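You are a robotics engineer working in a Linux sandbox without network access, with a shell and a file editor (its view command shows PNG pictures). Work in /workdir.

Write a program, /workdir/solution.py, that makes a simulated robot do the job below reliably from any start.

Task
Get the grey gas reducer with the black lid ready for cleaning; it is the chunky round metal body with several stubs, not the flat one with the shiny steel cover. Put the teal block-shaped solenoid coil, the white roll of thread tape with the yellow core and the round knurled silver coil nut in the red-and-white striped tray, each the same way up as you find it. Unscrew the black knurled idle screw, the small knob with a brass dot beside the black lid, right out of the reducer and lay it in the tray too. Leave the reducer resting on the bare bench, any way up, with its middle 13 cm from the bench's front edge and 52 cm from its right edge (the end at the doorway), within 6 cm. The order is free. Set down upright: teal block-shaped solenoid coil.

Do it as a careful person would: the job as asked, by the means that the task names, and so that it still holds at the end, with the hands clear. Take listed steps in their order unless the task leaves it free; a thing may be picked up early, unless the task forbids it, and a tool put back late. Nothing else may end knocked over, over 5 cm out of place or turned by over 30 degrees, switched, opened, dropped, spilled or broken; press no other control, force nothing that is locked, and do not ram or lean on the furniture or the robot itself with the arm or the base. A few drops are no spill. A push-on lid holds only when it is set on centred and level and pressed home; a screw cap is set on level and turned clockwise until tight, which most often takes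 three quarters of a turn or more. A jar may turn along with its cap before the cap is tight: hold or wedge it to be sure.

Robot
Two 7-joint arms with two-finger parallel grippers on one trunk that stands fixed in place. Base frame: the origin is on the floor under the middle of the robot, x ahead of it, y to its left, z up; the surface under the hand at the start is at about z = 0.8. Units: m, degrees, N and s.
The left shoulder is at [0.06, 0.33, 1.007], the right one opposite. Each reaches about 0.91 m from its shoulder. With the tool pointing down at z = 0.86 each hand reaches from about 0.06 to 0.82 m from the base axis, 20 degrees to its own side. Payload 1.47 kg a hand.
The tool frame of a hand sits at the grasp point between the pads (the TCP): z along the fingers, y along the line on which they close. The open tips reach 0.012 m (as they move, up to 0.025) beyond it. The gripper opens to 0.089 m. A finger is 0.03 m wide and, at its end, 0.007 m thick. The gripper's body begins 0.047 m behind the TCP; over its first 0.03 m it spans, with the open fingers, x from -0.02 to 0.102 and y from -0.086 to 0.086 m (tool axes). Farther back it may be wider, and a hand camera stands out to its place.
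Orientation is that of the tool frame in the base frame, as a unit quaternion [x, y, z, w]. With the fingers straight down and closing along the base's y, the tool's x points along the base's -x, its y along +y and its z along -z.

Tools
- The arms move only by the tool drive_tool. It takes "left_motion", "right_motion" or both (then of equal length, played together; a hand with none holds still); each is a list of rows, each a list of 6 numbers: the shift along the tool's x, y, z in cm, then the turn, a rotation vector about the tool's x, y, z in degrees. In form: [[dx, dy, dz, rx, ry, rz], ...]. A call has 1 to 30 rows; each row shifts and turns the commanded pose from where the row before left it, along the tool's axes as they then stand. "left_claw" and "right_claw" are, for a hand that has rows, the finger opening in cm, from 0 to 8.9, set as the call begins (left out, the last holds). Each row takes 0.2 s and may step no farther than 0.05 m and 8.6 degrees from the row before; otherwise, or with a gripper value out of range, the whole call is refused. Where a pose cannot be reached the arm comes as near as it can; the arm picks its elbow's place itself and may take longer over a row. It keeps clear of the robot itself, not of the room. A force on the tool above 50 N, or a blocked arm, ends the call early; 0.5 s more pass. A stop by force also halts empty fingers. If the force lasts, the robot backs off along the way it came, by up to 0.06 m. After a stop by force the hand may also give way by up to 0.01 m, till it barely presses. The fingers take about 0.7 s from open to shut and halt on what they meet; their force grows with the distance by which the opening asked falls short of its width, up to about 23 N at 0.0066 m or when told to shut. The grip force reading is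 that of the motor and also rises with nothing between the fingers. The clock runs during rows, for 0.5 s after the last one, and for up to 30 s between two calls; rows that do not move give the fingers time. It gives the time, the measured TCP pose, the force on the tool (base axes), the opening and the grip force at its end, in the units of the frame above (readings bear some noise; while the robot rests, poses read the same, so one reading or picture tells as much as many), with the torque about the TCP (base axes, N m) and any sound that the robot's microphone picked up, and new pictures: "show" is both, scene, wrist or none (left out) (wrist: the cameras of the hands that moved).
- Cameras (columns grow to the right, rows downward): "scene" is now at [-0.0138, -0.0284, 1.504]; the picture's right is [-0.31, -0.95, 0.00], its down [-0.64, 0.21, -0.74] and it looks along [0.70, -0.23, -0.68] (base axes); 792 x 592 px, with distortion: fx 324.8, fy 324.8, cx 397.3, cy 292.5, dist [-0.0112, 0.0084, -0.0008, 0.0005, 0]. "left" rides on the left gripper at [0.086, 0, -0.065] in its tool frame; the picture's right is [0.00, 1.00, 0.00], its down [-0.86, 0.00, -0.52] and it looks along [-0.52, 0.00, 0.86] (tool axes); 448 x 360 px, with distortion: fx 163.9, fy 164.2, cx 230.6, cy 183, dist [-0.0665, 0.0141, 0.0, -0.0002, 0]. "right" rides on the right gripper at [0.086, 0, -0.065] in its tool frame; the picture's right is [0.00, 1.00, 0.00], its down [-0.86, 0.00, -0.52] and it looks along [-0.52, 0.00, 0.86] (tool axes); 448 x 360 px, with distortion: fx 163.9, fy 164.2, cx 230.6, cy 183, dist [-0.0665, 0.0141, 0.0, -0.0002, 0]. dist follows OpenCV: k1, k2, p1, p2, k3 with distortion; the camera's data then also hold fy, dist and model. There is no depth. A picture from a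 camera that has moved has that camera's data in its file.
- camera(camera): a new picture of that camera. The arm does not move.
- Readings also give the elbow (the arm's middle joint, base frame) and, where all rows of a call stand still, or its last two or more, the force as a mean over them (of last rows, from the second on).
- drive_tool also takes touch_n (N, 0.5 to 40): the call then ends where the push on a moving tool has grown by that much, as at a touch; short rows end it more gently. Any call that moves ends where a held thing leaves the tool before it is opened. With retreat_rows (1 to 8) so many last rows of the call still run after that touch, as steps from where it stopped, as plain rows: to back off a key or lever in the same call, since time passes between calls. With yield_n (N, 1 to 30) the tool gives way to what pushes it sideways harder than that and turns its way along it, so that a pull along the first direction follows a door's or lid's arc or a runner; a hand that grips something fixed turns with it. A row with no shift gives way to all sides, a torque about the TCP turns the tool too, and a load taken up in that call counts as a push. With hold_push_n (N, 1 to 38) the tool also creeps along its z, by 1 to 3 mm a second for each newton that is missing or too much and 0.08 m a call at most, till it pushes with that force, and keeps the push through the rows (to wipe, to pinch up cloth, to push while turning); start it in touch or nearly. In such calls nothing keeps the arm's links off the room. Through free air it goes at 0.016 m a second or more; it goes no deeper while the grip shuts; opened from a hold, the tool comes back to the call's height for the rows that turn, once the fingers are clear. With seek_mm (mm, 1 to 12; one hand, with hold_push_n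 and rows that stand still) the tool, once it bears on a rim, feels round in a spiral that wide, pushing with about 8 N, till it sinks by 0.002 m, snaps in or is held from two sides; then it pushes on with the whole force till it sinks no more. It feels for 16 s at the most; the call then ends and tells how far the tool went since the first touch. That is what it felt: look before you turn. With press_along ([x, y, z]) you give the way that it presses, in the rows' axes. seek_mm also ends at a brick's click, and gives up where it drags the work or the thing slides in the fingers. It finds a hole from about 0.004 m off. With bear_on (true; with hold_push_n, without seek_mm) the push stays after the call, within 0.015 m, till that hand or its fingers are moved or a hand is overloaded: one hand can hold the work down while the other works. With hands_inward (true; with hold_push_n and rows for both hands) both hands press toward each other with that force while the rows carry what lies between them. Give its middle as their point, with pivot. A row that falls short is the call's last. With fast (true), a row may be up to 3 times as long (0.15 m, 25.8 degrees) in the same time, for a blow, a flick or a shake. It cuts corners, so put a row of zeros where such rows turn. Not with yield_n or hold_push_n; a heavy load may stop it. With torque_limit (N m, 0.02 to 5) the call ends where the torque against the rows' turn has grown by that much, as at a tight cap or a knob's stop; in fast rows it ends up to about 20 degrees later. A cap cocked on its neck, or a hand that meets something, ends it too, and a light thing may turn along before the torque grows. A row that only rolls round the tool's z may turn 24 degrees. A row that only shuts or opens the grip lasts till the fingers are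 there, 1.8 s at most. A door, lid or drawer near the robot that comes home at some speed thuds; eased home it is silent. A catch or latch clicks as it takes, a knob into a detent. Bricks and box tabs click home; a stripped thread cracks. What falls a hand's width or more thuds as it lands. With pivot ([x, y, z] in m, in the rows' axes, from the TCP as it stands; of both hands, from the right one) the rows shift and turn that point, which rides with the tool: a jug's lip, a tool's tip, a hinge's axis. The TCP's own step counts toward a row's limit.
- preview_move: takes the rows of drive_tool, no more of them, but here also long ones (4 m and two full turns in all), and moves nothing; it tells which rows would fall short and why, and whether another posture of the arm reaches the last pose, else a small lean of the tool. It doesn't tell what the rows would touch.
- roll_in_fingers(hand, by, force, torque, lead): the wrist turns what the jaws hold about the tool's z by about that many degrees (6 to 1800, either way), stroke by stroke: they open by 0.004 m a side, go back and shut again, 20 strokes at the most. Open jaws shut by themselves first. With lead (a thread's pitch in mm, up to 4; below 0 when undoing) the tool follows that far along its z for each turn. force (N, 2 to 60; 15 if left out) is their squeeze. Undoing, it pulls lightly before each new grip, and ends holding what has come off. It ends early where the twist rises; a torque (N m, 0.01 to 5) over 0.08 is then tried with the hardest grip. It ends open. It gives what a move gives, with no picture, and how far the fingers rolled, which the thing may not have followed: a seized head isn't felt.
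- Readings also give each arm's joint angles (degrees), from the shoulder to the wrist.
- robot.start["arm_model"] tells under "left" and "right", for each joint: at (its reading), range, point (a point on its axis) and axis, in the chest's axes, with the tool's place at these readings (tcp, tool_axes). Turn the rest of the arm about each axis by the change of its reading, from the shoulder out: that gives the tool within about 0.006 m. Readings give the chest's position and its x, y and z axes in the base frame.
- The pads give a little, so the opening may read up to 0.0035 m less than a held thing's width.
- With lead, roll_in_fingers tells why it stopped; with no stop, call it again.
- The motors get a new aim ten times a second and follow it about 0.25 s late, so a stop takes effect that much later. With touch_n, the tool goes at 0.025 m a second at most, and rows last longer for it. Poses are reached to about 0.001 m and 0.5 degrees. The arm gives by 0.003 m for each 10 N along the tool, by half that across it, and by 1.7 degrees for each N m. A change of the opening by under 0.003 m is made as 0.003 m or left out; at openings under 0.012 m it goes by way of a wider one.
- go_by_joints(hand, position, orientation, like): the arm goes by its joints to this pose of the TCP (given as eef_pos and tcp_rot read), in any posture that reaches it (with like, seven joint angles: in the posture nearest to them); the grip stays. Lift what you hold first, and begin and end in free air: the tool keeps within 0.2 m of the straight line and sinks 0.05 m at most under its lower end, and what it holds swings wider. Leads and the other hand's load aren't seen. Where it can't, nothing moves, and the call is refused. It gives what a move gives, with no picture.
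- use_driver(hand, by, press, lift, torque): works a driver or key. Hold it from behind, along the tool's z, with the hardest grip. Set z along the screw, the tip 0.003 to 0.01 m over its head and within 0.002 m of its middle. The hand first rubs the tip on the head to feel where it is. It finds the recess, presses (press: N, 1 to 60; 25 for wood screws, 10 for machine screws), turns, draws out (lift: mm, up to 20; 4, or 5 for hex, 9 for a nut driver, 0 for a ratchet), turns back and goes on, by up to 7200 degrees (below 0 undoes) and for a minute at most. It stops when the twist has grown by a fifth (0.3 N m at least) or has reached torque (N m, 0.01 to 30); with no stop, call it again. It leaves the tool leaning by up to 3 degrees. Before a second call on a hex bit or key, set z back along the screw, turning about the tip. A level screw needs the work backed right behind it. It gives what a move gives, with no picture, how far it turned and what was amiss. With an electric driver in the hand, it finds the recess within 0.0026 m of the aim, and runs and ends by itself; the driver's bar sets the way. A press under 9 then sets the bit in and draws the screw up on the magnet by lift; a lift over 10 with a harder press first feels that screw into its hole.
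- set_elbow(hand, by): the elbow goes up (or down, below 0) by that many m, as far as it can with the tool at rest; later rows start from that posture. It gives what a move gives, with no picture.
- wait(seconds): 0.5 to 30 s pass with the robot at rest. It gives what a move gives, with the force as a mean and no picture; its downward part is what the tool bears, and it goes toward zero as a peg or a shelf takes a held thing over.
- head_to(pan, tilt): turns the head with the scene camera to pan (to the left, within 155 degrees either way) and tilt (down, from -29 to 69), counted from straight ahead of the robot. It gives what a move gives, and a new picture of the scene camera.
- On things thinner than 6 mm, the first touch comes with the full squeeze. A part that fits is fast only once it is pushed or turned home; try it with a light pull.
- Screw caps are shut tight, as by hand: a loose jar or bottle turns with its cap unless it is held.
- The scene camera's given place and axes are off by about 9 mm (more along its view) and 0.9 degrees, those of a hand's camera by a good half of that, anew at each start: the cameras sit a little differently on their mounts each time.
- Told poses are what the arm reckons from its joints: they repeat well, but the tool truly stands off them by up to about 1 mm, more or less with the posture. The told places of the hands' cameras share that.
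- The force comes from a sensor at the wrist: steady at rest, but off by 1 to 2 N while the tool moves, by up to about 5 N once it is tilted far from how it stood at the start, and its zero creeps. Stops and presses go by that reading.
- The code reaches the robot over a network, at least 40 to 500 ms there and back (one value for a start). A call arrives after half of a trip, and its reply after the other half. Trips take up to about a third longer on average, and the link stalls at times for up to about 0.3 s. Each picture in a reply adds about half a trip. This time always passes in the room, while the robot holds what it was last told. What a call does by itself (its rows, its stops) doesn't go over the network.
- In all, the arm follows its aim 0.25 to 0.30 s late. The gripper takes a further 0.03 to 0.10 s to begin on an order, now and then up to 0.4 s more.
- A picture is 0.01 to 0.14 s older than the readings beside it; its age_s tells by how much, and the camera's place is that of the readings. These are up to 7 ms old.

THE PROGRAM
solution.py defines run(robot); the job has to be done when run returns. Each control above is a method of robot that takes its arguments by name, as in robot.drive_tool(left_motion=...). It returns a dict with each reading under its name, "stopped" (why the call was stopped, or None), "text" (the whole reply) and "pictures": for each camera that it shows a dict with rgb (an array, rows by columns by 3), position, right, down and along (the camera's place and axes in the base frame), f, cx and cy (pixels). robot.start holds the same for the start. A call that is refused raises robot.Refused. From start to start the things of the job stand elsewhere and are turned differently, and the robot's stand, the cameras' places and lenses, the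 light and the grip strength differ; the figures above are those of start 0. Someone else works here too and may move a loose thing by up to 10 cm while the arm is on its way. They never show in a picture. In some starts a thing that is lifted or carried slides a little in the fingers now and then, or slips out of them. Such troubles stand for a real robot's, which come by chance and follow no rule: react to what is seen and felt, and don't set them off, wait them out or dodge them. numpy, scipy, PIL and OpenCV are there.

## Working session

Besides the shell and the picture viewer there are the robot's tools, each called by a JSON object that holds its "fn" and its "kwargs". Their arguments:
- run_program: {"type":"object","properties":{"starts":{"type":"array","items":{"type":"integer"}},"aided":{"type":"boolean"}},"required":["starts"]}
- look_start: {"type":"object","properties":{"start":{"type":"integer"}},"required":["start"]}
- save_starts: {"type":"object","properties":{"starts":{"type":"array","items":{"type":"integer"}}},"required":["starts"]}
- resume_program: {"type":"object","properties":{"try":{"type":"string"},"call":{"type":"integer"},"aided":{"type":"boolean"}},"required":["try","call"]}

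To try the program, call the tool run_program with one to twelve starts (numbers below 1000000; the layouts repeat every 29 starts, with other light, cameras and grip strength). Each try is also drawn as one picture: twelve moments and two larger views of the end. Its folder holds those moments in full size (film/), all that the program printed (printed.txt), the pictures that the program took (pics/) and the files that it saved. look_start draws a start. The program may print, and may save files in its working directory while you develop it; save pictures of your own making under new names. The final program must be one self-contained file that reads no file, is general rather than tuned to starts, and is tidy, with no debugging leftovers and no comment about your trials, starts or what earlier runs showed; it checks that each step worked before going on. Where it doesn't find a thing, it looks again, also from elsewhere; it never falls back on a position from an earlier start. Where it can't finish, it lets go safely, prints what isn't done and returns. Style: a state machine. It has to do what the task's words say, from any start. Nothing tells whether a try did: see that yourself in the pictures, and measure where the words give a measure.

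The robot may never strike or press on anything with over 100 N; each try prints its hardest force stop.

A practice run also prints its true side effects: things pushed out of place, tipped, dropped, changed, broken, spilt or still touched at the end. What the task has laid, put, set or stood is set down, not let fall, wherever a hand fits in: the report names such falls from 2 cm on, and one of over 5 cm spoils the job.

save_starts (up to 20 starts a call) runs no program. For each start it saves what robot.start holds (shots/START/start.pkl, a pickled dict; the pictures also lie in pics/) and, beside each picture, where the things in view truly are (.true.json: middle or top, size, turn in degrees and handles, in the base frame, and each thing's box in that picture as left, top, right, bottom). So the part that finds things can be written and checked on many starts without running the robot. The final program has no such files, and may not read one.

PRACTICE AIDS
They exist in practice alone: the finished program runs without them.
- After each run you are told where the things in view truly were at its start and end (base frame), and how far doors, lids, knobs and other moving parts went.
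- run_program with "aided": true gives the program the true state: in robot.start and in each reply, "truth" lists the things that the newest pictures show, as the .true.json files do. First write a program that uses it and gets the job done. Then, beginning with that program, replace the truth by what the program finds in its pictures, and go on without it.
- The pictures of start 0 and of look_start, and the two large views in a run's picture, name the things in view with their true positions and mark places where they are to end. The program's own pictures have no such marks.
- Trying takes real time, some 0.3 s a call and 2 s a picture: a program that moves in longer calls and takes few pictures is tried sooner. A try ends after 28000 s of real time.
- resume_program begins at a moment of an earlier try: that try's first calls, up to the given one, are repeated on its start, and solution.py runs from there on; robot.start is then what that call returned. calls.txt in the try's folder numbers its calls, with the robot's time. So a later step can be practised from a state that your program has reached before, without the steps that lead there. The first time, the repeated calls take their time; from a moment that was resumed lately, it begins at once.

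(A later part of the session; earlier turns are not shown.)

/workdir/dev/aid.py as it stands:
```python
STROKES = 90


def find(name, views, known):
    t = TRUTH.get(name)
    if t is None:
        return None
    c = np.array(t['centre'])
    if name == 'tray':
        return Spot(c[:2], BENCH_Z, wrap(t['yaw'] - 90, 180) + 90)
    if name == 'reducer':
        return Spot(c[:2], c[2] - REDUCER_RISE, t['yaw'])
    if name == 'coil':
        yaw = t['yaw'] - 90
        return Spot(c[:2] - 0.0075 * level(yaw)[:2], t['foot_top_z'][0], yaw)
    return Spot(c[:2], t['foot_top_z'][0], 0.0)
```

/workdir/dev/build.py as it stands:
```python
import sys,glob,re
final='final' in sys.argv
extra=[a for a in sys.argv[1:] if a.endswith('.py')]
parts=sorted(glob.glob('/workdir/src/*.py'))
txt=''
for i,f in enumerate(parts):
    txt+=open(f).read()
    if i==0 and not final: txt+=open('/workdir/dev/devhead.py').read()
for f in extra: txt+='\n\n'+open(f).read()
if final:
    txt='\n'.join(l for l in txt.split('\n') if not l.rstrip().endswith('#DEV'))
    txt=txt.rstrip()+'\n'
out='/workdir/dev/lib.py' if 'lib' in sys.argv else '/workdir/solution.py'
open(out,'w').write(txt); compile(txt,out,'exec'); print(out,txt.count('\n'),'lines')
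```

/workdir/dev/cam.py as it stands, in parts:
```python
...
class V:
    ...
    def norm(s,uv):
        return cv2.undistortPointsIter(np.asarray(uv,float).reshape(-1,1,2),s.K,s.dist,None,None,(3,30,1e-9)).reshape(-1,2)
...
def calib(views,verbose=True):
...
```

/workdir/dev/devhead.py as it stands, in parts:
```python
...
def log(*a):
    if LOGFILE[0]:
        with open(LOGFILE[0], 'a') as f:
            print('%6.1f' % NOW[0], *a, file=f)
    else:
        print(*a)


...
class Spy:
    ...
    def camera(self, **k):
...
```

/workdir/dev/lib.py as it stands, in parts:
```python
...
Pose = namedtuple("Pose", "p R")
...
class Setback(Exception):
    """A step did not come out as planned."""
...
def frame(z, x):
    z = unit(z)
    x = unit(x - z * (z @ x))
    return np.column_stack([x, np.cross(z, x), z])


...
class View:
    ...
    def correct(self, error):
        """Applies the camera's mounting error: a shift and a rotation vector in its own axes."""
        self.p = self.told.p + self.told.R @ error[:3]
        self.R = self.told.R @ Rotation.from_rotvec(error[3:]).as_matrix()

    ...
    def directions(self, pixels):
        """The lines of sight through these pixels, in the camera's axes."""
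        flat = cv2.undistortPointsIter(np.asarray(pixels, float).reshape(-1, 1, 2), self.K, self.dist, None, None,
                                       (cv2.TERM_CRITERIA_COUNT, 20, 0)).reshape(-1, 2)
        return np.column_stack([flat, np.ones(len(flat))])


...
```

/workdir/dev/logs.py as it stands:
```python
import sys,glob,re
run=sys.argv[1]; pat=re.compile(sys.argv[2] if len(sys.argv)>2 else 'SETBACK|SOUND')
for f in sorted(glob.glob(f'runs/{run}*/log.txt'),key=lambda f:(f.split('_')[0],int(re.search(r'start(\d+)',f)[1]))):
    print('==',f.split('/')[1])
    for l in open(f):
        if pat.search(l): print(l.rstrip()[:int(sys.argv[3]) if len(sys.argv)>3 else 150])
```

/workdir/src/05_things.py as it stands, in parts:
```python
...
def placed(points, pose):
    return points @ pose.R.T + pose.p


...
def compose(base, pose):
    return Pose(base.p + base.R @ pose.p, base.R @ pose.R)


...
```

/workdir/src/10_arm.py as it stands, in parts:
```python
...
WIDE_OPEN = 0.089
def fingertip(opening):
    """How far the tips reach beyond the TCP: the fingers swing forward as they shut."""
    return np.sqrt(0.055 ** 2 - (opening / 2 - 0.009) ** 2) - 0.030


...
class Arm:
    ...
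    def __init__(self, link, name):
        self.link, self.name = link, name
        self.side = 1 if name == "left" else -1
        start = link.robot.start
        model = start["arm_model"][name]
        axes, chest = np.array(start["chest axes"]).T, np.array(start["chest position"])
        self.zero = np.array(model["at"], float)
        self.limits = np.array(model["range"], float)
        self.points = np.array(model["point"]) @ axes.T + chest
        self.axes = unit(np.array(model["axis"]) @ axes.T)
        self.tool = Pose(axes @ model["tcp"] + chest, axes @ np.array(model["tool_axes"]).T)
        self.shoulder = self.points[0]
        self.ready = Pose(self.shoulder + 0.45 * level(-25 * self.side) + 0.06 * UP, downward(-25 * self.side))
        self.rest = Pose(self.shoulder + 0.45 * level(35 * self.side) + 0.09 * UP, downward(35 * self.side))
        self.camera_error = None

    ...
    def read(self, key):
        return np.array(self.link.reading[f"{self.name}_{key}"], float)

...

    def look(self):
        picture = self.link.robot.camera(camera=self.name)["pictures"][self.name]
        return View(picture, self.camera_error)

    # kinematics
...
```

```bash
cd /workdir; python3 dev/logs.py 014 'SETBACK|SOUND|jump|unwind|  go |down|more' 170
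```

```text
== 014_start0
  42.2    down True [ 0.2 -0.1  1.2] [ 0.4 -0.2  0.7] 0.0555
  75.1    down True [0.4 0.1 7.5] [0.9 0.1 0.4] 0.036
  98.2    down True [0.2 0.3 1. ] [ 0.5 -0.3 -0.1] 0.022
 299.6    more [0.4 1.  3.8]
 360.9    more [0.6 1.8 3.5]
 430.8    more [0.6 0.5 0.2]
 441.1    down True [ 0.1  0.2 -2.1] [ 0.  -0.8  0.8] 0.0183
 474.5    down True [ 0.3  0.6 -0.3] [ 0.3  1.5 -9. ] 0.0747
 484.5    unwind [-86.  37. 115. 132.  14.  46. -67.]
== 014_start1
  38.8    go right [ 0.457 -0.07   0.86 ] err 3.2 mm 0.2 deg [ 28   2   5 140  -3  23   6]
  43.3    down True [ 0.3 -0.4  1.8] [ 0.4 -0.2  0.1] 0.056
  51.3 SETBACK no way was found to take the coil to the tray
  56.1 SETBACK no way was found to take the coil to the tray
  81.5    down True [0.3 0.1 1.3] [-0.2 -0.2  1.2] 0.0192
 141.9    more [-0.5  0.9  4.2]
 258.0    more [-1.4 -0.3  5.3]
 445.4    more [0.6 0.  0.4]
 456.8    down True [ 0.1 -0.9 -1.8] [ 0.  -0.6  1.1] 0.0189
 490.6    down True [0.5 0.4 0.2] [ 0.8  1.6 -6.8] 0.0747
 496.3    go right [0.493 0.067 0.936] err 2.0 mm 0.1 deg [ -39   76   85  112  -22   40 -160]
 529.6    down True [-0.3  0.2  2.3] [-0.2 -0.6  0.7] 0.036
== 014_start2
  49.0    down True [ 0.4 -0.2  1.6] [ 0.4 -0.2  0.5] 0.0555
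  76.4    go right [ 0.41  -0.176  0.876] err 104.1 mm 59.6 deg [ 13   2  12 136   5  27 -10] stopped in row 26 (right hand): the held thing left the tool; the commanded 
  76.4 SETBACK stopped in row 26 (right hand): the held thing left the tool; the commanded pose is now the measured one
 100.4    down True [0.4 0.5 1.9] [0.1 0.  0.1] 0.0361
 125.3    down True [0.3 0.1 1.2] [ 0.  -0.6  0.5] 0.022
 286.6    more [-0.1 -0.2  4.3]
 328.0    more [-0.3 -0.2  3.7]
 370.2    more [-2.3 -0.6  4.5]
 377.6    more [-1.9 -0.   3.4]
 384.0    more [ 0.2 -0.4  2.6]
 395.5    more [-2.3 -0.6  3.8]
 402.9    more [-1.9 -1.6  4. ]
 420.9    more [-2.7 -1.6  4.5]
 427.4    more [-1.5 -0.9  4.6]
 449.6    more [-0.5  0.9  2.5]
 481.1    more [-1.1 -0.3  4. ]
 487.5    more [-2.2 -0.3  4.5]
 504.0    more [-1.2 -0.6  3.9]
 510.4    more [ 0.3 -0.2  0.2]
 515.6    go right [ 0.424 -0.081  0.89 ] err 100.2 mm 41.8 deg [ -62   51   84  132  -12   22 -108] stopped in row 10 (right hand): the held thing left the tool; the com
 515.6 SETBACK stopped in row 10 (right hand): the held thing left the tool; the commanded pose is now the measured one
 547.4    more [ 0.1 -0.1 -0.3]
 558.6    down False [ 0.3  0.2 -5.7] [ 0.6 -0.3  0.4] 0.0091
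 562.6    unwind [-81.  35. 104. 146.   7.  27. -75.]
 599.8    go right [0.413 0.102 0.911] err 137.4 mm 15.1 deg [ -41   69   79  117  -16   22 -159] stopped in row 17 (right hand): the held thing left the tool; the comman
 599.8 SETBACK stopped in row 17 (right hand): the held thing left the tool; the commanded pose is now the measured one
 639.3    go right [0.416 0.1   0.913] err 7.4 mm 1.1 deg [ -38   74   83  123  -24   30 -157] time_s: 639.3
 640.9    down True [ 5.2 -3.3 23.5] [ 1.7 -2.1 -4.8] 0.0597
 651.6    unwind [-88.  33. 117. 127.   9.  53. -63.]
== 014_start3
  40.6    down True [0.8 0.3 2.2] [ 0.4 -0.2  0.7] 0.0532
  74.1    down True [ 0.3 -0.1  6.6] [-0.3  0.   0.7] 0.036
  97.7    down True [0.  0.3 1.8] [-0.1 -0.2  0.4] 0.0219
 110.2    go right [0.703 0.031 1.004] err 2.3 mm 0.4 deg [  18   46   23   52  -16   67 -112]
 431.2    more [0.7 0.6 0.2]
 441.4    down True [ 0.4 -0.8 -0.7] [-0.4 -0.5  0.9] 0.0189
 475.5    down True [0.8 0.2 0.3] [ 0.5  0.9 -6.6] 0.0748
 485.9    unwind [-90.  34. 119. 130.   5.  46. -65.]
 496.8    go right [ 0.428 -0.588  1.097] err 3.0 mm 0.5 deg [ -4  -6 -29 102  -3  84   2]
== 014_start4
  54.8    down True [0.5 0.1 2.3] [0.  0.  0.4] 0.0559
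  94.5    down True [ 0.5 -0.6  2.5] [ 0.  -0.2 -0.5] 0.0359
 123.4    down True [0.3 0.4 2.1] [ 0.3 -0.3  0.3] 0.0219
 163.5    more [-3.  -1.4  4.5]
 171.2    more [-1.6 -0.4  2.8]
 178.1    more [-1.   0.2  2.1]
 185.0    more [-2.   0.3  4.3]
 192.2    more [-3.4 -0.5  3.6]
 205.9    more [-2.8 -2.7  3.5]
 218.2    more [-1.3 -0.3  2.9]
 225.2    more [-2.5 -0.6  4.1]
 237.4    more [-1.8 -0.3  4.3]
 244.5    more [-1.   0.4  2.3]
 251.5    more [-1.7  0.5  2.9]
 263.8    more [-1.6 -0.1  4.6]
 270.8    more [-2.7 -0.1  3.3]
 278.8    more [-0.3 -0.2  4.3]
 292.0    more [-1.9 -1.   4.4]
 299.1    more [-2.   0.   3.9]
 306.2    more [-1.3  0.3  1.5]
 313.4    more [-1.5 -0.8  4. ]
 320.5    more [-1.7 -0.6  4.6]
 327.6    more [-0.5  0.5  1.6]
 339.9    more [-0.8 -0.1  3.8]
 357.7    more [-1.5  0.2  3.2]
 386.3    more [-1.1  0.3  3.5]
 393.4    more [-1.7  0.2  3.4]
 401.2    more [-0.6  0.1  4.3]
 408.3    more [-0.  -0.8  2.6]
 420.7    more [-0.2 -0.2  4.2]
 433.6    more [-1.5 -1.1  3.1]
 440.6    more [-2.1 -0.3  3.7]
 452.7    more [-1.6  0.1  2.2]
 464.8    more [-0.8  0.   4.2]
 471.9    more [-0.6 -0.6  4.3]
 490.5    more [-0.3 -1.2  3.2]
 508.8    more [-1.8 -0.5  4.3]
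 521.1    more [-1.2 -0.5  4. ]
 528.6    more [-1.7 -0.9  3.9]
 535.7    more [-1.6  0.3  3.3]
 542.8    more [-1.5 -0.8  3. ]
 549.7    more [-2.2 -0.4  3.5]
 561.9    more [-1.8 -1.   3.8]
 584.7    more [ 0.1  0.1 -0.1]
 597.0    down True [ 0.2  0.2 -1.7] [0.1 0.2 0.3] 0.0184
 602.0    unwind [-81.  36. 103. 146.   4.  28. -73.]
 649.2    down True [-0.1  0.   0.2] [-0.5  0.6 -9. ] 0.0748
 660.8    unwind [-88.  33. 117. 127.  10.  53. -64.]
== 014_start5
  63.3    down True [ 0.4 -0.5  2.6] [-0.2 -0.2  1.4] 0.0562
  98.9    down True [0.2 0.5 2.2] [0.7 0.1 1.1] 0.0359
 129.4    down True [ 0.6 -1.   3. ] [ 0.3 -0.2  0.6] 0.0218
 133.9    unwind [ 135.   32. -108.  135.   35.   60.   96.]
 268.0    more [0.3 1.5 2.5]
 358.4    more [-2.7  0.1  3.7]
 399.2    more [-0.  -0.3  4.2]
 417.7    more [-0.   0.2  3.7]
 425.3    more [-0.3 -0.4  3.4]
 432.8    more [-1.5  0.6  2.7]
 445.5    more [-2.1 -0.4  3.4]
 453.5    more [-1.5 -0.6  4.5]
 511.7    more [-0.4 -0.7  4. ]
 525.1    more [-0.2 -0.2  3.8]
 538.8    more [-2.4 -1.6  4.1]
 551.6    more [-0.   0.4  3.6]
 559.8    more [ 0.1  0.1 -0. ]
 572.9    down True [-0.2  0.1 -1.8] [1.5 0.1 1.8] 0.0187
 577.5    unwind [-89.  45. 103. 148.  -9.  34. -69.]
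 622.0    go right [0.415 0.051 0.913] err 2.6 mm 0.6 deg [ -48   75   84  129  -24   32 -160]
 625.1    down True [ 0.2 -1.   0.4] [ 2.   1.2 -9. ] 0.0749
 637.5    unwind [-88.  31. 118. 123.   3.  61. -59.]
 650.8    go right [ 0.429 -0.588  1.097] err 2.8 mm 0.4 deg [ -6  -6 -27 101  -2  84   2]
== 014_start6
  45.4    down True [-0.2 -0.2  2.5] [-0.2 -0.1  0.8] 0.0544
  77.3    down True [ 0.5 -0.8  3. ] [ 0.5 -0.6  0.4] 0.036
 103.2    down True [-0.1 -0.8  1.8] [-0.3 -0.3  0.7] 0.022
 116.7    go right [ 0.603 -0.019  1.004] err 2.0 mm 0.2 deg [  38   17  -10   95    7   51 -122]
 204.9    more [0.9 1.2 2.9]
 301.6    more [0.2 0.1 3.1]
 327.5    more [-1.9 -0.3  3.9]
 334.7    more [-3.  -1.8  4.7]
 341.2    more [-2.4 -0.8  2.5]
 402.9    more [-1.3 -0.9  3.4]
 415.2    more [-2.6 -1.8  3.7]
 421.6    more [-2.3 -1.2  3.4]
 428.3    more [-1.7 -0.   2.8]
 474.6    more [-0.5 -0.1 -0.4]
 486.8    down True [ 0.5 -0.1 -1.7] [ 0.5 -0.7  0.8] 0.0188
 490.8    unwind [-102.   44.  116.  157.   -2.   32.  -72.]
 531.3    go right [0.363 0.052 0.911] err 2.3 mm 0.5 deg [ -51   69   85  140  -20   22 -159]
 534.1    down True [ 0.7 -0.3  1.1] [  1.8   1.3 -10.4] 0.0748
 539.2    go right [ 0.391 -0.03   0.941] err 4.7 mm 0.4 deg [ -67   74   91  140  -23   38 -160]
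 544.8    unwind [-86.  27. 114. 119.  10.  68. -59.]
 556.3    go right [ 0.429 -0.588  1.097] err 2.1 mm 0.5 deg [ -4  -6 -29 101  -3  84   2]
== 014_start7
  50.0    down True [0.1 0.3 2.5] [-0.1  0.4  0.4] 0.056
  58.9    go right [ 0.564 -0.03   0.905] err 2.2 mm 0.4 deg [ 38  21   2 104 -38  53  98]
  84.9    down True [0.8 0.4 2.5] [ 0.7 -0.4  0.2] 0.036
 113.8    down True [-0.2  0.1  0.9] [ 0.4 -0.1  0.8] 0.022
 164.2    more [-1.9 -1.1  3.4]
 171.1    more [-2.1 -0.   4.1]
 183.4    more [-1.4 -0.3  3.8]
 201.0    more [-1.4 -0.1  3.6]
 208.2    more [-1.6  0.3  3.5]
 215.1    more [-1.5  0.3  3.6]
 222.3    more [-2.   0.3  3.7]
 234.6    more [-1.5 -0.5  3.4]
 253.6    more [-2.1 -1.   5. ]
 260.6    more [-1.8 -0.2  3.3]
 273.0    more [-0.8 -0.3  4.2]
 290.8    more [-1.6  0.2  3.6]
 313.9    more [-1.7  0.3  3.8]
 325.9    more [-0.5  0.   4.1]
 333.3    more [-1.7 -0.2  4. ]
 340.2    more [-1.5 -0.1  2.2]
 352.8    more [-1.8 -0.3  4.2]
 359.8    more [-1.7 -0.2  4. ]
 372.8    more [-0.8 -0.4  3.3]
 385.8    more [-2.4 -1.   2.7]
 392.6    more [-1.8 -0.6  4.5]
 426.5    more [-0.7  0.1  2.1]
 433.5    more [-1.4  0.2  3.1]
 440.7    more [-1.5 -0.   3.5]
 470.1    more [-0.6 -0.1  4.1]
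 488.4    more [-3.  -1.6  4.2]
 495.6    more [-1.6 -0.4  3.1]
 523.5    more [-1.2  0.9  3.2]
 541.5    more [ 0.5  0.2 -0.2]
 554.5    down True [ 0.4 -0.5 -2.2] [ 0.2 -0.1  1.5] 0.0184
 558.9    unwind [-80.  36. 103. 146.   4.  28. -73.]
 603.3    down True [ 0.1  0.1 -0.4] [ 0.1 -0.5 -9.2] 0.0748
 614.7    unwind [-87.  34. 117. 127.   8.  53. -62.]
```

```bash
cd /workdir; awk '$1>65 && $1<92' runs/014_start2/log.txt | cut -c1-140; awk '$1>505' runs/014_start2/log.txt | cut -c1-170; echo; awk '$1>44 && $1<57' runs/014_start1/log.txt | cut -c1-140;  awk '$1>58 && $1<76' runs/014_start0/log.txt | cut -c1-140; grep -E "stroke" runs/014_start4/log.txt | cut -c1-100
```

```text
  70.4    width 0.0361 26.7 [-0.85 -0.11 -0.95]
  70.4 CARRY_PART coil
  70.4    lift 0.036
  76.4    ~ coil [0.595, -0.052, 0.825] -125.0 0 -> [0.502, -0.113, 0.82] -64.0 0
  76.4    go right [ 0.41  -0.176  0.876] err 104.1 mm 59.6 deg [ 13   2  12 136   5  27 -10] stopped in row 26 (right hand): the held thing
  76.4 SETBACK stopped in row 26 (right hand): the held thing left the tool; the commanded pose is now the measured one
  76.4 RECOVER coil
  76.4    recover [ 0.4962 -0.1177  0.8762] 0.0255 [-0.2  0.  -0.4]
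  80.6 CHOOSE coil
  80.6 APPROACH_PART coil
  80.6    plan right [ 0.509 -0.11   0.831] 26 0 turn 64 slot [-48.  -0.   2.]
  82.7 PICK_PART coil
  91.1    width 0.0361 26.8 [-0.57 -0.5   0.79]
  91.1 CARRY_PART coil
  91.1    lift 0.036
 508.8    ~ screw [0.653, 0.007, 0.917] 151.0 61 -> [0.656, 0.006, 0.92] -177.0 60
 508.8    stroke 65 [ 1.7 -0.4 -0.4] 0.0194 [ 0.2  0.6 -2.8]
 510.4    more [ 0.3 -0.2  0.2]
 512.9    ~ screw [0.656, 0.005, 0.921] -177.0 60 -> [0.65, -0.025, 0.938] -177.0 60
 512.9 LAY_SCREW screw
 515.6    ~ screw [0.65, -0.025, 0.938] -177.0 60 -> [0.573, -0.098, 0.814] 168.0 90
 515.6    go right [ 0.424 -0.081  0.89 ] err 100.2 mm 41.8 deg [ -62   51   84  132  -12   22 -108] stopped in row 10 (right hand): the held thing left the tool; the com
 515.6 SETBACK stopped in row 10 (right hand): the held thing left the tool; the commanded pose is now the measured one
 515.6 RECOVER screw
 515.6    recover [ 0.5197 -0.0666  0.9166] 0.0091 [ 0.6 -0.5  0.4]
 519.7 CHOOSE screw
 519.7 APPROACH_SCREW screw
 541.8 UNSCREW screw
 545.8    stroke 0 [-0.1  0.1 -0.2] 0.0091 [-0.2  0.3 -1.7]
 547.4    more [ 0.1 -0.1 -0.3]
 549.6 LAY_SCREW screw
 558.6    down False [ 0.3  0.2 -5.7] [ 0.6 -0.3  0.4] 0.0091
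 562.6 CHOOSE screw
 562.6 GRIP_REDUCER reducer
 562.6    unwind [-81.  35. 104. 146.   7.  27. -75.]
 592.0    width 0.0749 [ 1.1  -0.2  -0.02]
 592.0 CARRY_REDUCER reducer
 595.1    ~ reducer [0.731, 0.031, 0.858] 169.0 61 -> [0.73, 0.03, 0.872] 169.0 60
 595.1    lifted None [  0.22  -0.73 -13.56] 0.0749 [-1.2  0.  -0.2]
 599.8    ~ reducer [0.73, 0.03, 0.872] 169.0 60 -> [0.548, 0.074, 0.869] 176.0 52
 599.8    go right [0.413 0.102 0.911] err 137.4 mm 15.1 deg [ -41   69   79  117  -16   22 -159] stopped in row 17 (right hand): the held thing left the tool; the comman
 599.8 SETBACK stopped in row 17 (right hand): the held thing left the tool; the commanded pose is now the measured one
 599.8 RECOVER reducer
 599.8    recover [0.539  0.0475 0.9149] 0.0623 [ 0.2 -1.9 -0.4]
 602.3    ~ reducer [0.547, 0.074, 0.869] 176.0 52 -> [0.549, 0.069, 0.864] 175.0 56
 604.8    ~ reducer [0.549, 0.069, 0.864] 175.0 56 -> [0.545, 0.052, 0.856] 172.0 62
 604.8 CHOOSE reducer
 604.8 GRIP_REDUCER reducer
 631.7    width 0.0699 [-0.67 -6.71  2.9 ]
 631.7 CARRY_REDUCER reducer
 633.9    ~ reducer [0.547, 0.054, 0.856] 172.0 62 -> [0.545, 0.061, 0.865] 171.0 55
 633.9    lifted None [ 1.82  1.51 -8.57] 0.0657 [-2.2  4.8 -4.5]
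 639.3    ~ reducer [0.545, 0.061, 0.865] 171.0 55 -> [0.421, 0.126, 0.871] -171.0 48
 639.3    go right [0.416 0.1   0.913] err 7.4 mm 1.1 deg [ -38   74   83  123  -24   30 -157] time_s: 639.3
left_eef_pos: [0.4288, 0.5877, 1.0965]
left_tcp_rot: [0.954, 0.3, -0.001, -0.001]
left_force: [-0.3, -0.1, 0.1]
left_torque: [0.01, -0.04, -0.01]
left_opening: 0.0889
left_grip_force: 0.0
left_joint angles: [-31.9, -5.3, -2.8, 101.5, -0.3, 83.9, 0.3]
left_elbow: [0.08, 0.346, 1.3041]
r
 639.3    carried [ 5.3 -2.4 -4.1] 0.0597 [ -38.2   73.7   83.3  122.6  -24.2   30.2 -157.2]
 640.9    down True [ 5.2 -3.3 23.5] [ 1.7 -2.1 -4.8] 0.0597
 646.1    ~ reducer [0.423, 0.124, 0.868] -171.0 51 -> [0.431, 0.107, 0.852] -178.0 61
 646.1 CHOOSE reducer
 646.1 INSPECT 
 651.6 FINISH 
 651.6    unwind [-88.  33. 117. 127.   9.  53. -63.]

  45.1    open [ 0.48 -0.24 -0.19]
  47.0 CHOOSE tape
  47.0 APPROACH_PART coil
  47.0    plan right [ 0.644 -0.002  0.84 ] -35 30 turn 125 slot [-48.  -0.   2.]
  51.3    ~ coil [0.645, -0.002, 0.825] -125.0 0 -> [0.713, 0.007, 0.825] -118.0 0
  51.3 CHOOSE coil
  51.3 APPROACH_PART coil
  51.3 SETBACK no way was found to take the coil to the tray
  51.3 RECOVER coil
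  51.3    recover [0.6145 0.0202 0.9056] 0.056 [ 0.9  0.  -0.2]
  56.1 CHOOSE coil
  56.1 APPROACH_PART coil
  56.1 SETBACK no way was found to take the coil to the tray
  56.1 RECOVER coil
  56.1    recover [0.5813 0.0438 0.9749] 0.0709 [ 1.1 -0.2 -0.4]
  60.9    width 0.036 22.0 [0.48 0.45 0.52]
  60.9 CARRY_PART coil
  60.9    lift 0.036
  67.6    ~ coil [0.595, -0.002, 0.825] -125.0 0 -> [0.472, -0.086, 0.856] -44.0 10
  71.0    ~ coil [0.472, -0.086, 0.856] -44.0 10 -> [0.41, -0.128, 0.856] 0.0 4
  71.0 SET_PART_DOWN coil
  75.1    ~ coil [0.409, -0.127, 0.855] 0.0 4 -> [0.41, -0.127, 0.825] 0.0 4
  75.1    down True [0.4 0.1 7.5] [0.9 0.1 0.4] 0.036
 161.7    stroke 0 [-1.  -0.4  0.7] 0.0189 [ 0.  -0.3 -0.5]
 216.4    stroke 8 [-0.3  0.1 -0.3] 0.0184 [-0.   0.3 -0.9]
 269.0    stroke 16 [-1.1  0.4 -0.8] 0.0181 [-0.2  0.8 -2.6]
 325.8    stroke 24 [ 0.3  0.5 -0.4] 0.0181 [ 0.4  0.3 -3.3]
 373.9    stroke 32 [-0.8  1.2  1.7] 0.0181 [ 0.1  0.4 -1.9]
 425.9    stroke 40 [-0.9  1.   1.9] 0.0189 [-0.1  0.3 -2.2]
 477.1    stroke 48 [-0.8  1.3  2.2] 0.0189 [-0.2  0.7 -2.2]
 526.7    stroke 56 [-0.3 -0.   0.7] 0.0189 [-0.   0.8 -2.2]
 572.4    stroke 63 [-0.8  0.5  2.1] 0.0189 [ 0.1  0.5 -1.1]
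 577.6    stroke 64 [-0.5  0.8  2. ] 0.0189 [-0.1 -0.7 -1.3]
 583.0    stroke 65 [ 0.8  0.1 -0.6] 0.0184 [ 0.5  0.2 -2. ]
```

View /workdir/runs/014_start2/film.png

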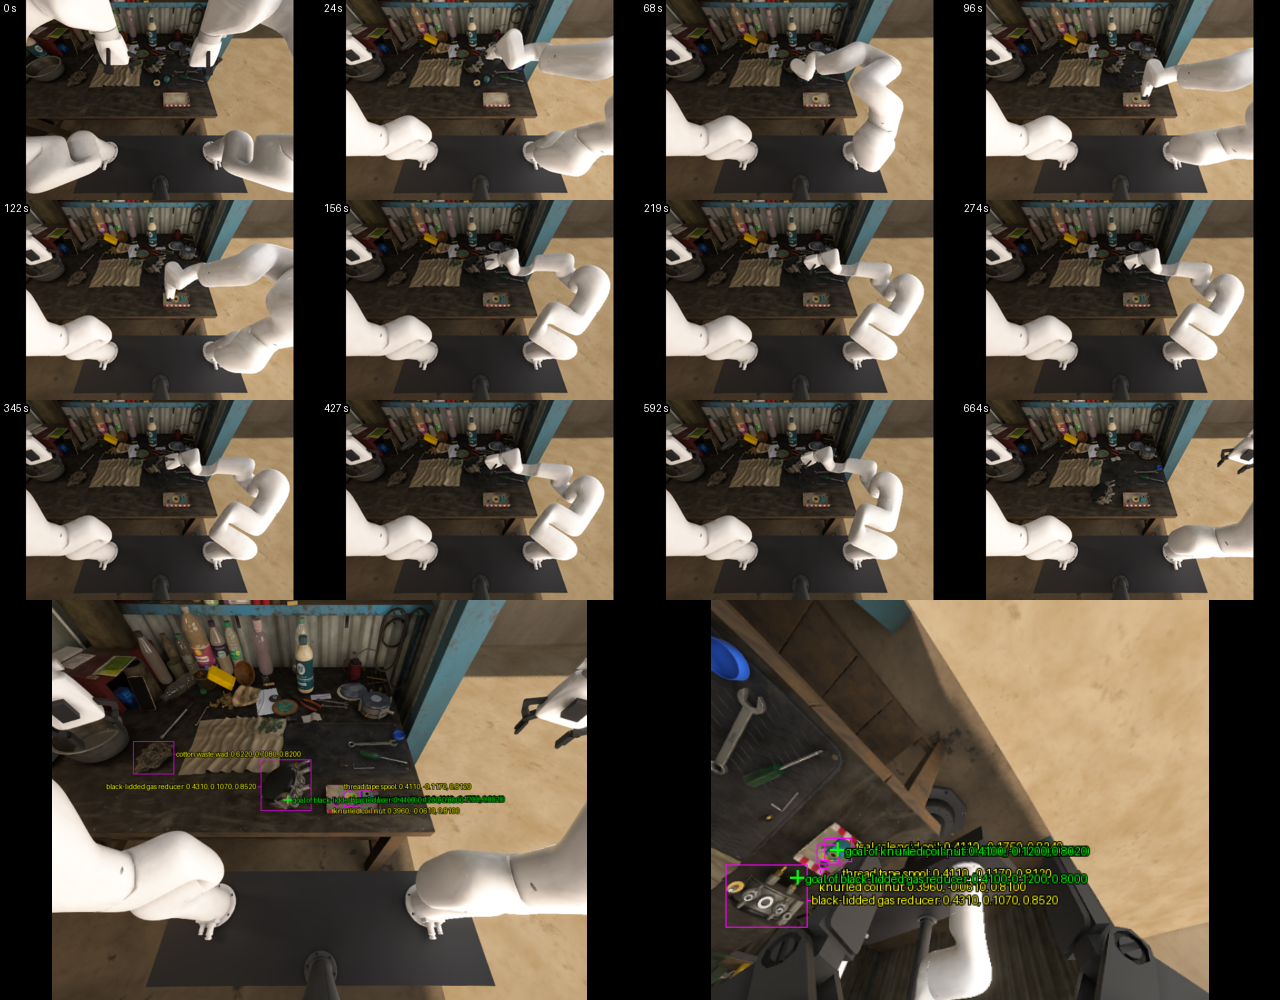

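```bash
cd /workdir; cat > dev/data.py <<'E'
import pickle,cv2,numpy as np,glob,re
def load(run):
    out=[]
    with open(f'/workdir/runs/{run}/views.pkl','rb') as h:
        while True:
            try: r=pickle.load(h)
            except EOFError: break
            r['pic']['rgb']=cv2.imdecode(np.frombuffer(r['png'],np.uint8),1); r['run']=run; r['i']=len(out); out.append(r)
    return out
def runs(pat=''):
    return sorted(f.split('/')[-2] for f in glob.glob(f'/workdir/runs/{pat}*/views.pkl'))
def sheet(ims,cols=4,out='/workdir/dev/m.png',labels=None,sc=1):
    ims=[cv2.resize(np.ascontiguousarray(i[...,::-1]) if i.ndim==3 else cv2.cvtColor(i,cv2.COLOR_GRAY2BGR),None,fx=sc,fy=sc,interpolation=cv2.INTER_CUBIC) for i in ims]
    h=max(i.shape[0] for i in ims); w=max(i.shape[1] for i in ims)
    ims=[cv2.copyMakeBorder(i,0,h-i.shape[0],0,w-i.shape[1],0) for i in ims]
    if labels:
        for i,l in zip(ims,labels): cv2.putText(i,l,(3,12),0,0.42,(0,255,0),1)
    while len(ims)%cols: ims.append(np.zeros_like(ims[0]))
    cv2.imwrite(out,np.vstack([np.hstack(ims[i:i+cols]) for i in range(0,len(ims),cols)]))
def show(recs,cols=4,sc=1):
    sheet([r['pic']['rgb'] for r in recs],cols,labels=[f"{r['run']} {r['i']} {r['chain'][-1]} {r['task']}" for r in recs],sc=sc)
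E
python3 - <<'E'
import sys; sys.path.insert(0,'dev')
from data import *
r=load('014_start2'); print([(x['i'],x['chain'][-1][:9],x['time']) for x in r[24:]])
r3=load('014_start3')
k=[x for x in r if x['time']>515][:5]
show(r[26:32]+k[:3]+[x for x in r3 if x['chain'][-1] in('lay_screw','inspect')],4)
E
```

```text
[(24, 'approach_', 139.0), (25, 'approach_', 142.5), (26, 'approach_', 146.2), (27, 'approach_', 149.4), (28, 'approach_', 152.5), (29, 'recover', 515.6), (30, 'recover', 519.7), (31, 'approach_', 523.8), (32, 'approach_', 528.0), (33, 'approach_', 532.5), (34, 'approach_', 535.6), (35, 'approach_', 538.7), (36, 'lay_screw', 553.9), (37, 'lay_screw', 562.6), (38, 'grip_redu', 576.0), (39, 'grip_redu', 579.5), (40, 'grip_redu', 581.8), (41, 'recover', 599.8), (42, 'recover', 604.8), (43, 'grip_redu', 610.1), (44, 'grip_redu', 614.2), (45, 'grip_redu', 617.3), (46, 'grip_redu', 621.4), (47, 'carry_red', 646.1), (48, 'inspect', 651.6)]
```

View /workdir/dev/m.png

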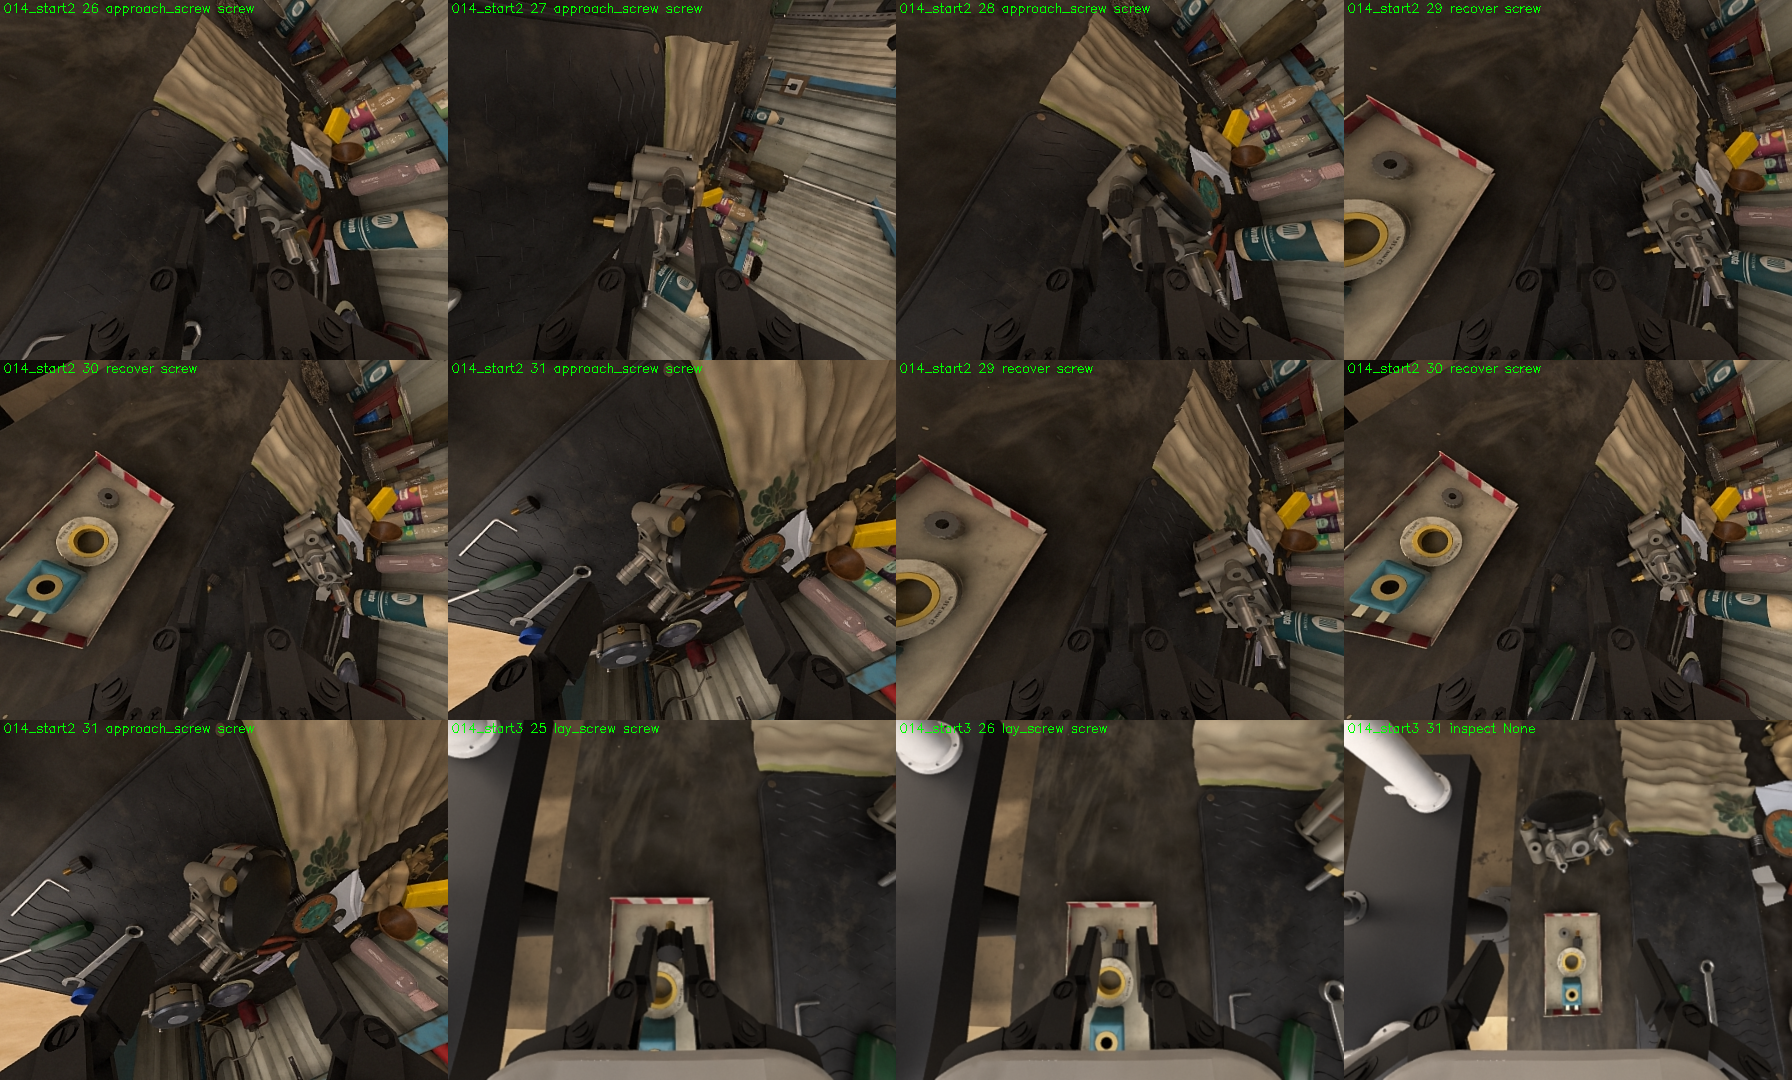

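```bash
cd /workdir; cat > src/20_view.py <<'E'

# ---------------------------------------------------------------- pictures

def hand_outline(opening):
    """The corners of the convex pieces of the gripper that its own camera sees, in the tool frame."""
    half, tip = min(opening, WIDE_OPEN) / 2, fingertip(min(opening, WIDE_OPEN))
    pieces = []
    for side in (-1, 1):
        for corners in (((half - 0.001, tip + 0.001), (half + 0.009, tip + 0.001), (half - 0.002, tip - 0.045),
                         (half + 0.016, tip - 0.045)),
                        ((half - 0.003, tip - 0.036), (half + 0.024, tip - 0.036), (0.006, -0.066),
                         (half + 0.045, -0.066))):
            pieces.append(np.array([(x, side * y, z) for x in (-0.017, 0.017) for y, z in corners]))
    return pieces + [np.array(list(itertools.product((-0.037, 0.037), (-0.07, 0.07), (-0.058, -0.075))))]


class View:
    """A picture with the camera that took it; hidden lists convex things (as points) that block its sight."""

    def __init__(self, picture, hidden, error=None):
        self.rgb = np.ascontiguousarray(picture["rgb"], np.uint8)
        self.K = np.array([[picture["f"], 0, picture["cx"]],
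                           [0, picture.get("fy", picture["f"]), picture["cy"]], [0, 0, 1]], float)
        self.dist = np.array(picture.get("dist", np.zeros(5)), float)
        u, _, vt = np.linalg.svd(np.column_stack([picture["right"], picture["down"], picture["along"]]))
        self.told = Pose(np.array(picture["position"], float), u @ vt)
        self.hidden = hidden
        self.correct(np.zeros(6) if error is None else error)

    def correct(self, error):
        """Applies the camera's mounting error: a shift and a rotation vector in its own axes."""
        self.p, self.R = compose(self.told, Pose(error[:3], Rotation.from_rotvec(error[3:]).as_matrix()))
        self.free = np.zeros(self.rgb.shape[:2], np.float32)
        self.free[2:-2, 2:-2] = 1
        for points in self.hidden:
            cv2.fillConvexPoly(self.free, cv2.convexHull(self.project(points).astype(np.int32)), 0)

    def project(self, points):
        q = (points - self.p) @ self.R
        depth = np.maximum(q[..., 2], 1e-3)
        x, y = np.clip(q[..., 0] / depth, -3, 3), np.clip(q[..., 1] / depth, -3, 3)
        k1, k2, p1, p2 = self.dist[:4]
        r2 = x * x + y * y
        gain = 1 + k1 * r2 + k2 * r2 * r2
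        u = x * gain + 2 * p1 * x * y + p2 * (r2 + 2 * x * x)
        v = y * gain + p1 * (r2 + 2 * y * y) + 2 * p2 * x * y
        return np.stack([u * self.K[0, 0] + self.K[0, 2], v * self.K[1, 1] + self.K[1, 2]], -1)

    def directions(self, pixels):
        """The lines of sight through these pixels, in the camera's axes."""
        flat = cv2.undistortPointsIter(np.asarray(pixels, float).reshape(-1, 1, 2), self.K, self.dist, None, None,
                                       (cv2.TERM_CRITERIA_COUNT, 20, 0)).reshape(-1, 2)
        return np.column_stack([flat, np.ones(len(flat))])


def matched_directions(views):
    """For each pair of views, the lines of sight to the details that both show."""
    sift, details = cv2.SIFT_create(1200, contrastThreshold=0.012), []
    for view in views:
        grey = cv2.cvtColor(view.rgb, cv2.COLOR_RGB2GRAY)
        grey = np.uint8(255 * np.clip(grey / np.percentile(grey, 99.5), 0, 1) ** 0.6)
        points, descriptors = sift.detectAndCompute(grey, cv2.erode(np.uint8(view.free), np.ones((21, 21))))
        if len(points) >= 10:
            pixels = np.array([point.pt for point in points]) - 0.25  # SIFT's places are a quarter pixel off
            details.append((view.told, view.directions(pixels), descriptors))
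    for (a, rays_a, of_a), (b, rays_b, of_b) in itertools.combinations(details, 2):
        pairs = np.array([(best.queryIdx, best.trainIdx) for best, second in cv2.BFMatcher().knnMatch(of_a, of_b, 2)
                          if best.distance < 0.72 * second.distance])
        if len(pairs) and np.linalg.norm(a.p - b.p) > 0.02:
            yield a, b, rays_a[pairs[:, 0]], rays_b[pairs[:, 1]]


def mounting_error(views):
    """How a hand's camera really sits: the correction that makes the lines of sight to common details meet."""
    matches, scale = list(matched_directions(views)), np.repeat([0.005, 0.01], 3)

    def misses(x):
        mount = Pose(x[:3] * scale[0], Rotation.from_rotvec(x[3:] * scale[3]).as_matrix())
        pixels = [0.3 * x]
        for a, b, rays_a, rays_b in matches:
            a, b = compose(a, mount), compose(b, mount)
            normal_a, normal_b = np.cross(b.p - a.p, rays_a @ a.R.T), np.cross(b.p - a.p, rays_b @ b.R.T)
            slope = np.hypot(*(np.linalg.norm((n @ c.R)[:, :2], axis=1) for n, c in ((normal_b, a), (normal_a, b))))
            pixels.append((normal_a * (rays_b @ b.R.T)).sum(1) / slope * views[0].K[0, 0])
        return np.concatenate(pixels)

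    x = np.zeros(6)
    for tolerance in (2.0, 0.6, 0.3):
        x = least_squares(misses, x, loss="cauchy", f_scale=tolerance).x
    log('   calib', (abs(misses(x)) < 0.7).sum(), len(misses(x)), (x * scale * [1000, 1000, 1000, 57.3, 57.3, 57.3]).round(2))  #DEV
    if (abs(misses(x)) < 0.7).sum() < 100:
        raise Setback("too few details were seen twice to calibrate the camera")
    return x * scale

E
python3 - <<'E'
s=open('/workdir/src/10_arm.py').read()
s=s.replace('''    def look(self):
        picture = self.link.robot.camera(camera=self.name)["pictures"][self.name]
        return View(picture, self.camera_error)
''','''    def look(self, load=None):
        """A new picture of the hand's camera; load is the surface of a held thing, in the tool frame."""
        picture = self.link.robot.camera(camera=self.name)["pictures"][self.name]
        pieces = hand_outline(self.opening) + ([] if load is None else [load])
        return View(picture, [placed(piece, self.pose) for piece in pieces], self.camera_error)
''')
open('/workdir/src/10_arm.py','w').write(s)
E
python3 dev/build.py dev/aid.py lib
cat >> dev/data.py <<'E'
import os
def views(run,recalib=False):
    import lib
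    recs=load(run); f=f'/workdir/runs/{run}/calib.pkl'
    for r in recs:
        h=r['cam']; rd=r['reading']
        r['pose']=lib.Pose(np.array(rd[h+'_eef_pos']),lib.Rotation.from_quat(rd[h+'_tcp_rot']).as_matrix())
        r['v']=lib.View(r['pic'],[lib.placed(p,r['pose']) for p in lib.hand_outline(rd[h+'_opening'])])
    if os.path.exists(f) and not recalib: err=pickle.load(open(f,'rb'))
    else:
        err={}
        for h in ('right','left'):
            vs=[r['v'] for r in recs if r['cam']==h][:8]
            if len(vs)>=6: err[h]=lib.mounting_error(vs)
        pickle.dump(err,open(f,'wb'))
    for r in recs: r['v'].correct(err.get(r['cam'],np.zeros(6)))
    return recs
E
python3 - <<'E'
import sys,time; sys.path.insert(0,'/workdir/dev')
from data import *; import lib
ims=[]
for run in runs('01'):
    t=time.time(); recs=views(run,True); print(run,'%.1fs'%(time.time()-t),end=' ')
    if run.startswith('014'):
        print('all:',end=''); lib.mounting_error([r['v'] for r in recs[:20]])
    if run in ('014_start2','014_start3','014_start5','014_start7'):
        for i in (2,13,25):
            v=recs[i]['v']; im=(255*(v.rgb/255.)**0.6).astype(np.uint8); c,_=cv2.findContours(v.free.astype(np.uint8),cv2.RETR_LIST,cv2.CHAIN_APPROX_NONE); cv2.drawContours(im,c,-1,(255,0,255),1); ims.append(im[150:])
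sheet(ims,3)
E
```

```text
/workdir/dev/lib.py 1044 lines
   calib 614 1066 [ 2.17 -0.92  1.03 -0.18 -0.08  0.13]
013_start0 0.8s    calib 916 1318 [-5.28 -1.63  6.93  0.13  0.7  -0.29]
013_start1 0.8s    calib 768 1193 [  1.44   0.2  -10.94  -0.24  -0.1    0.03]
013_start6 0.7s    calib 622 1113 [ 1.81 -0.58  0.93 -0.18 -0.02  0.03]
014_start0 0.7s all:   calib 1475 4072 [ 1.49 -1.05  1.13 -0.27  0.01 -0.02]
   calib 849 1289 [-5.6  -1.88  6.41  0.11  0.73 -0.28]
014_start1 0.7s all:   calib 3284 6340 [-5.91 -2.38  6.91  0.05  0.75 -0.31]
   calib 676 1166 [ 4.16  1.45 10.95  0.01  0.15  0.32]
014_start2 0.8s all:   calib 1672 4146 [ 3.9   1.25 10.87 -0.    0.18  0.32]
   calib 1038 1478 [ 6.3  -0.27  0.05 -0.05  0.49  0.35]
014_start3 0.8s all:   calib 2354 5106 [ 5.59 -0.64  0.6  -0.11  0.56  0.37]
   calib 872 1420 [-3.41 -6.56  3.54  0.17 -0.02 -0.07]
014_start4 0.7s all:   calib 2200 4817 [-4.09 -7.09  3.72  0.14  0.03 -0.1 ]
   calib 686 1112 [ 0.61  0.7  -6.98  0.83 -0.24 -0.21]
014_start5 0.7s all:   calib 1989 5068 [ 0.38  0.37 -6.37  0.71 -0.21 -0.27]
   calib 787 1201 [  1.47  -0.54 -10.48  -0.21  -0.15   0.04]
014_start6 0.7s all:   calib 1711 3964 [  0.82  -1.   -10.13  -0.25  -0.09  -0.02]
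   calib 557 1012 [ 2.54 -1.57 12.56  0.22  0.05  0.37]
014_start7 0.8s all:   calib 1276 3436 [ 2.18 -2.22 12.67  0.16  0.08  0.37]
```

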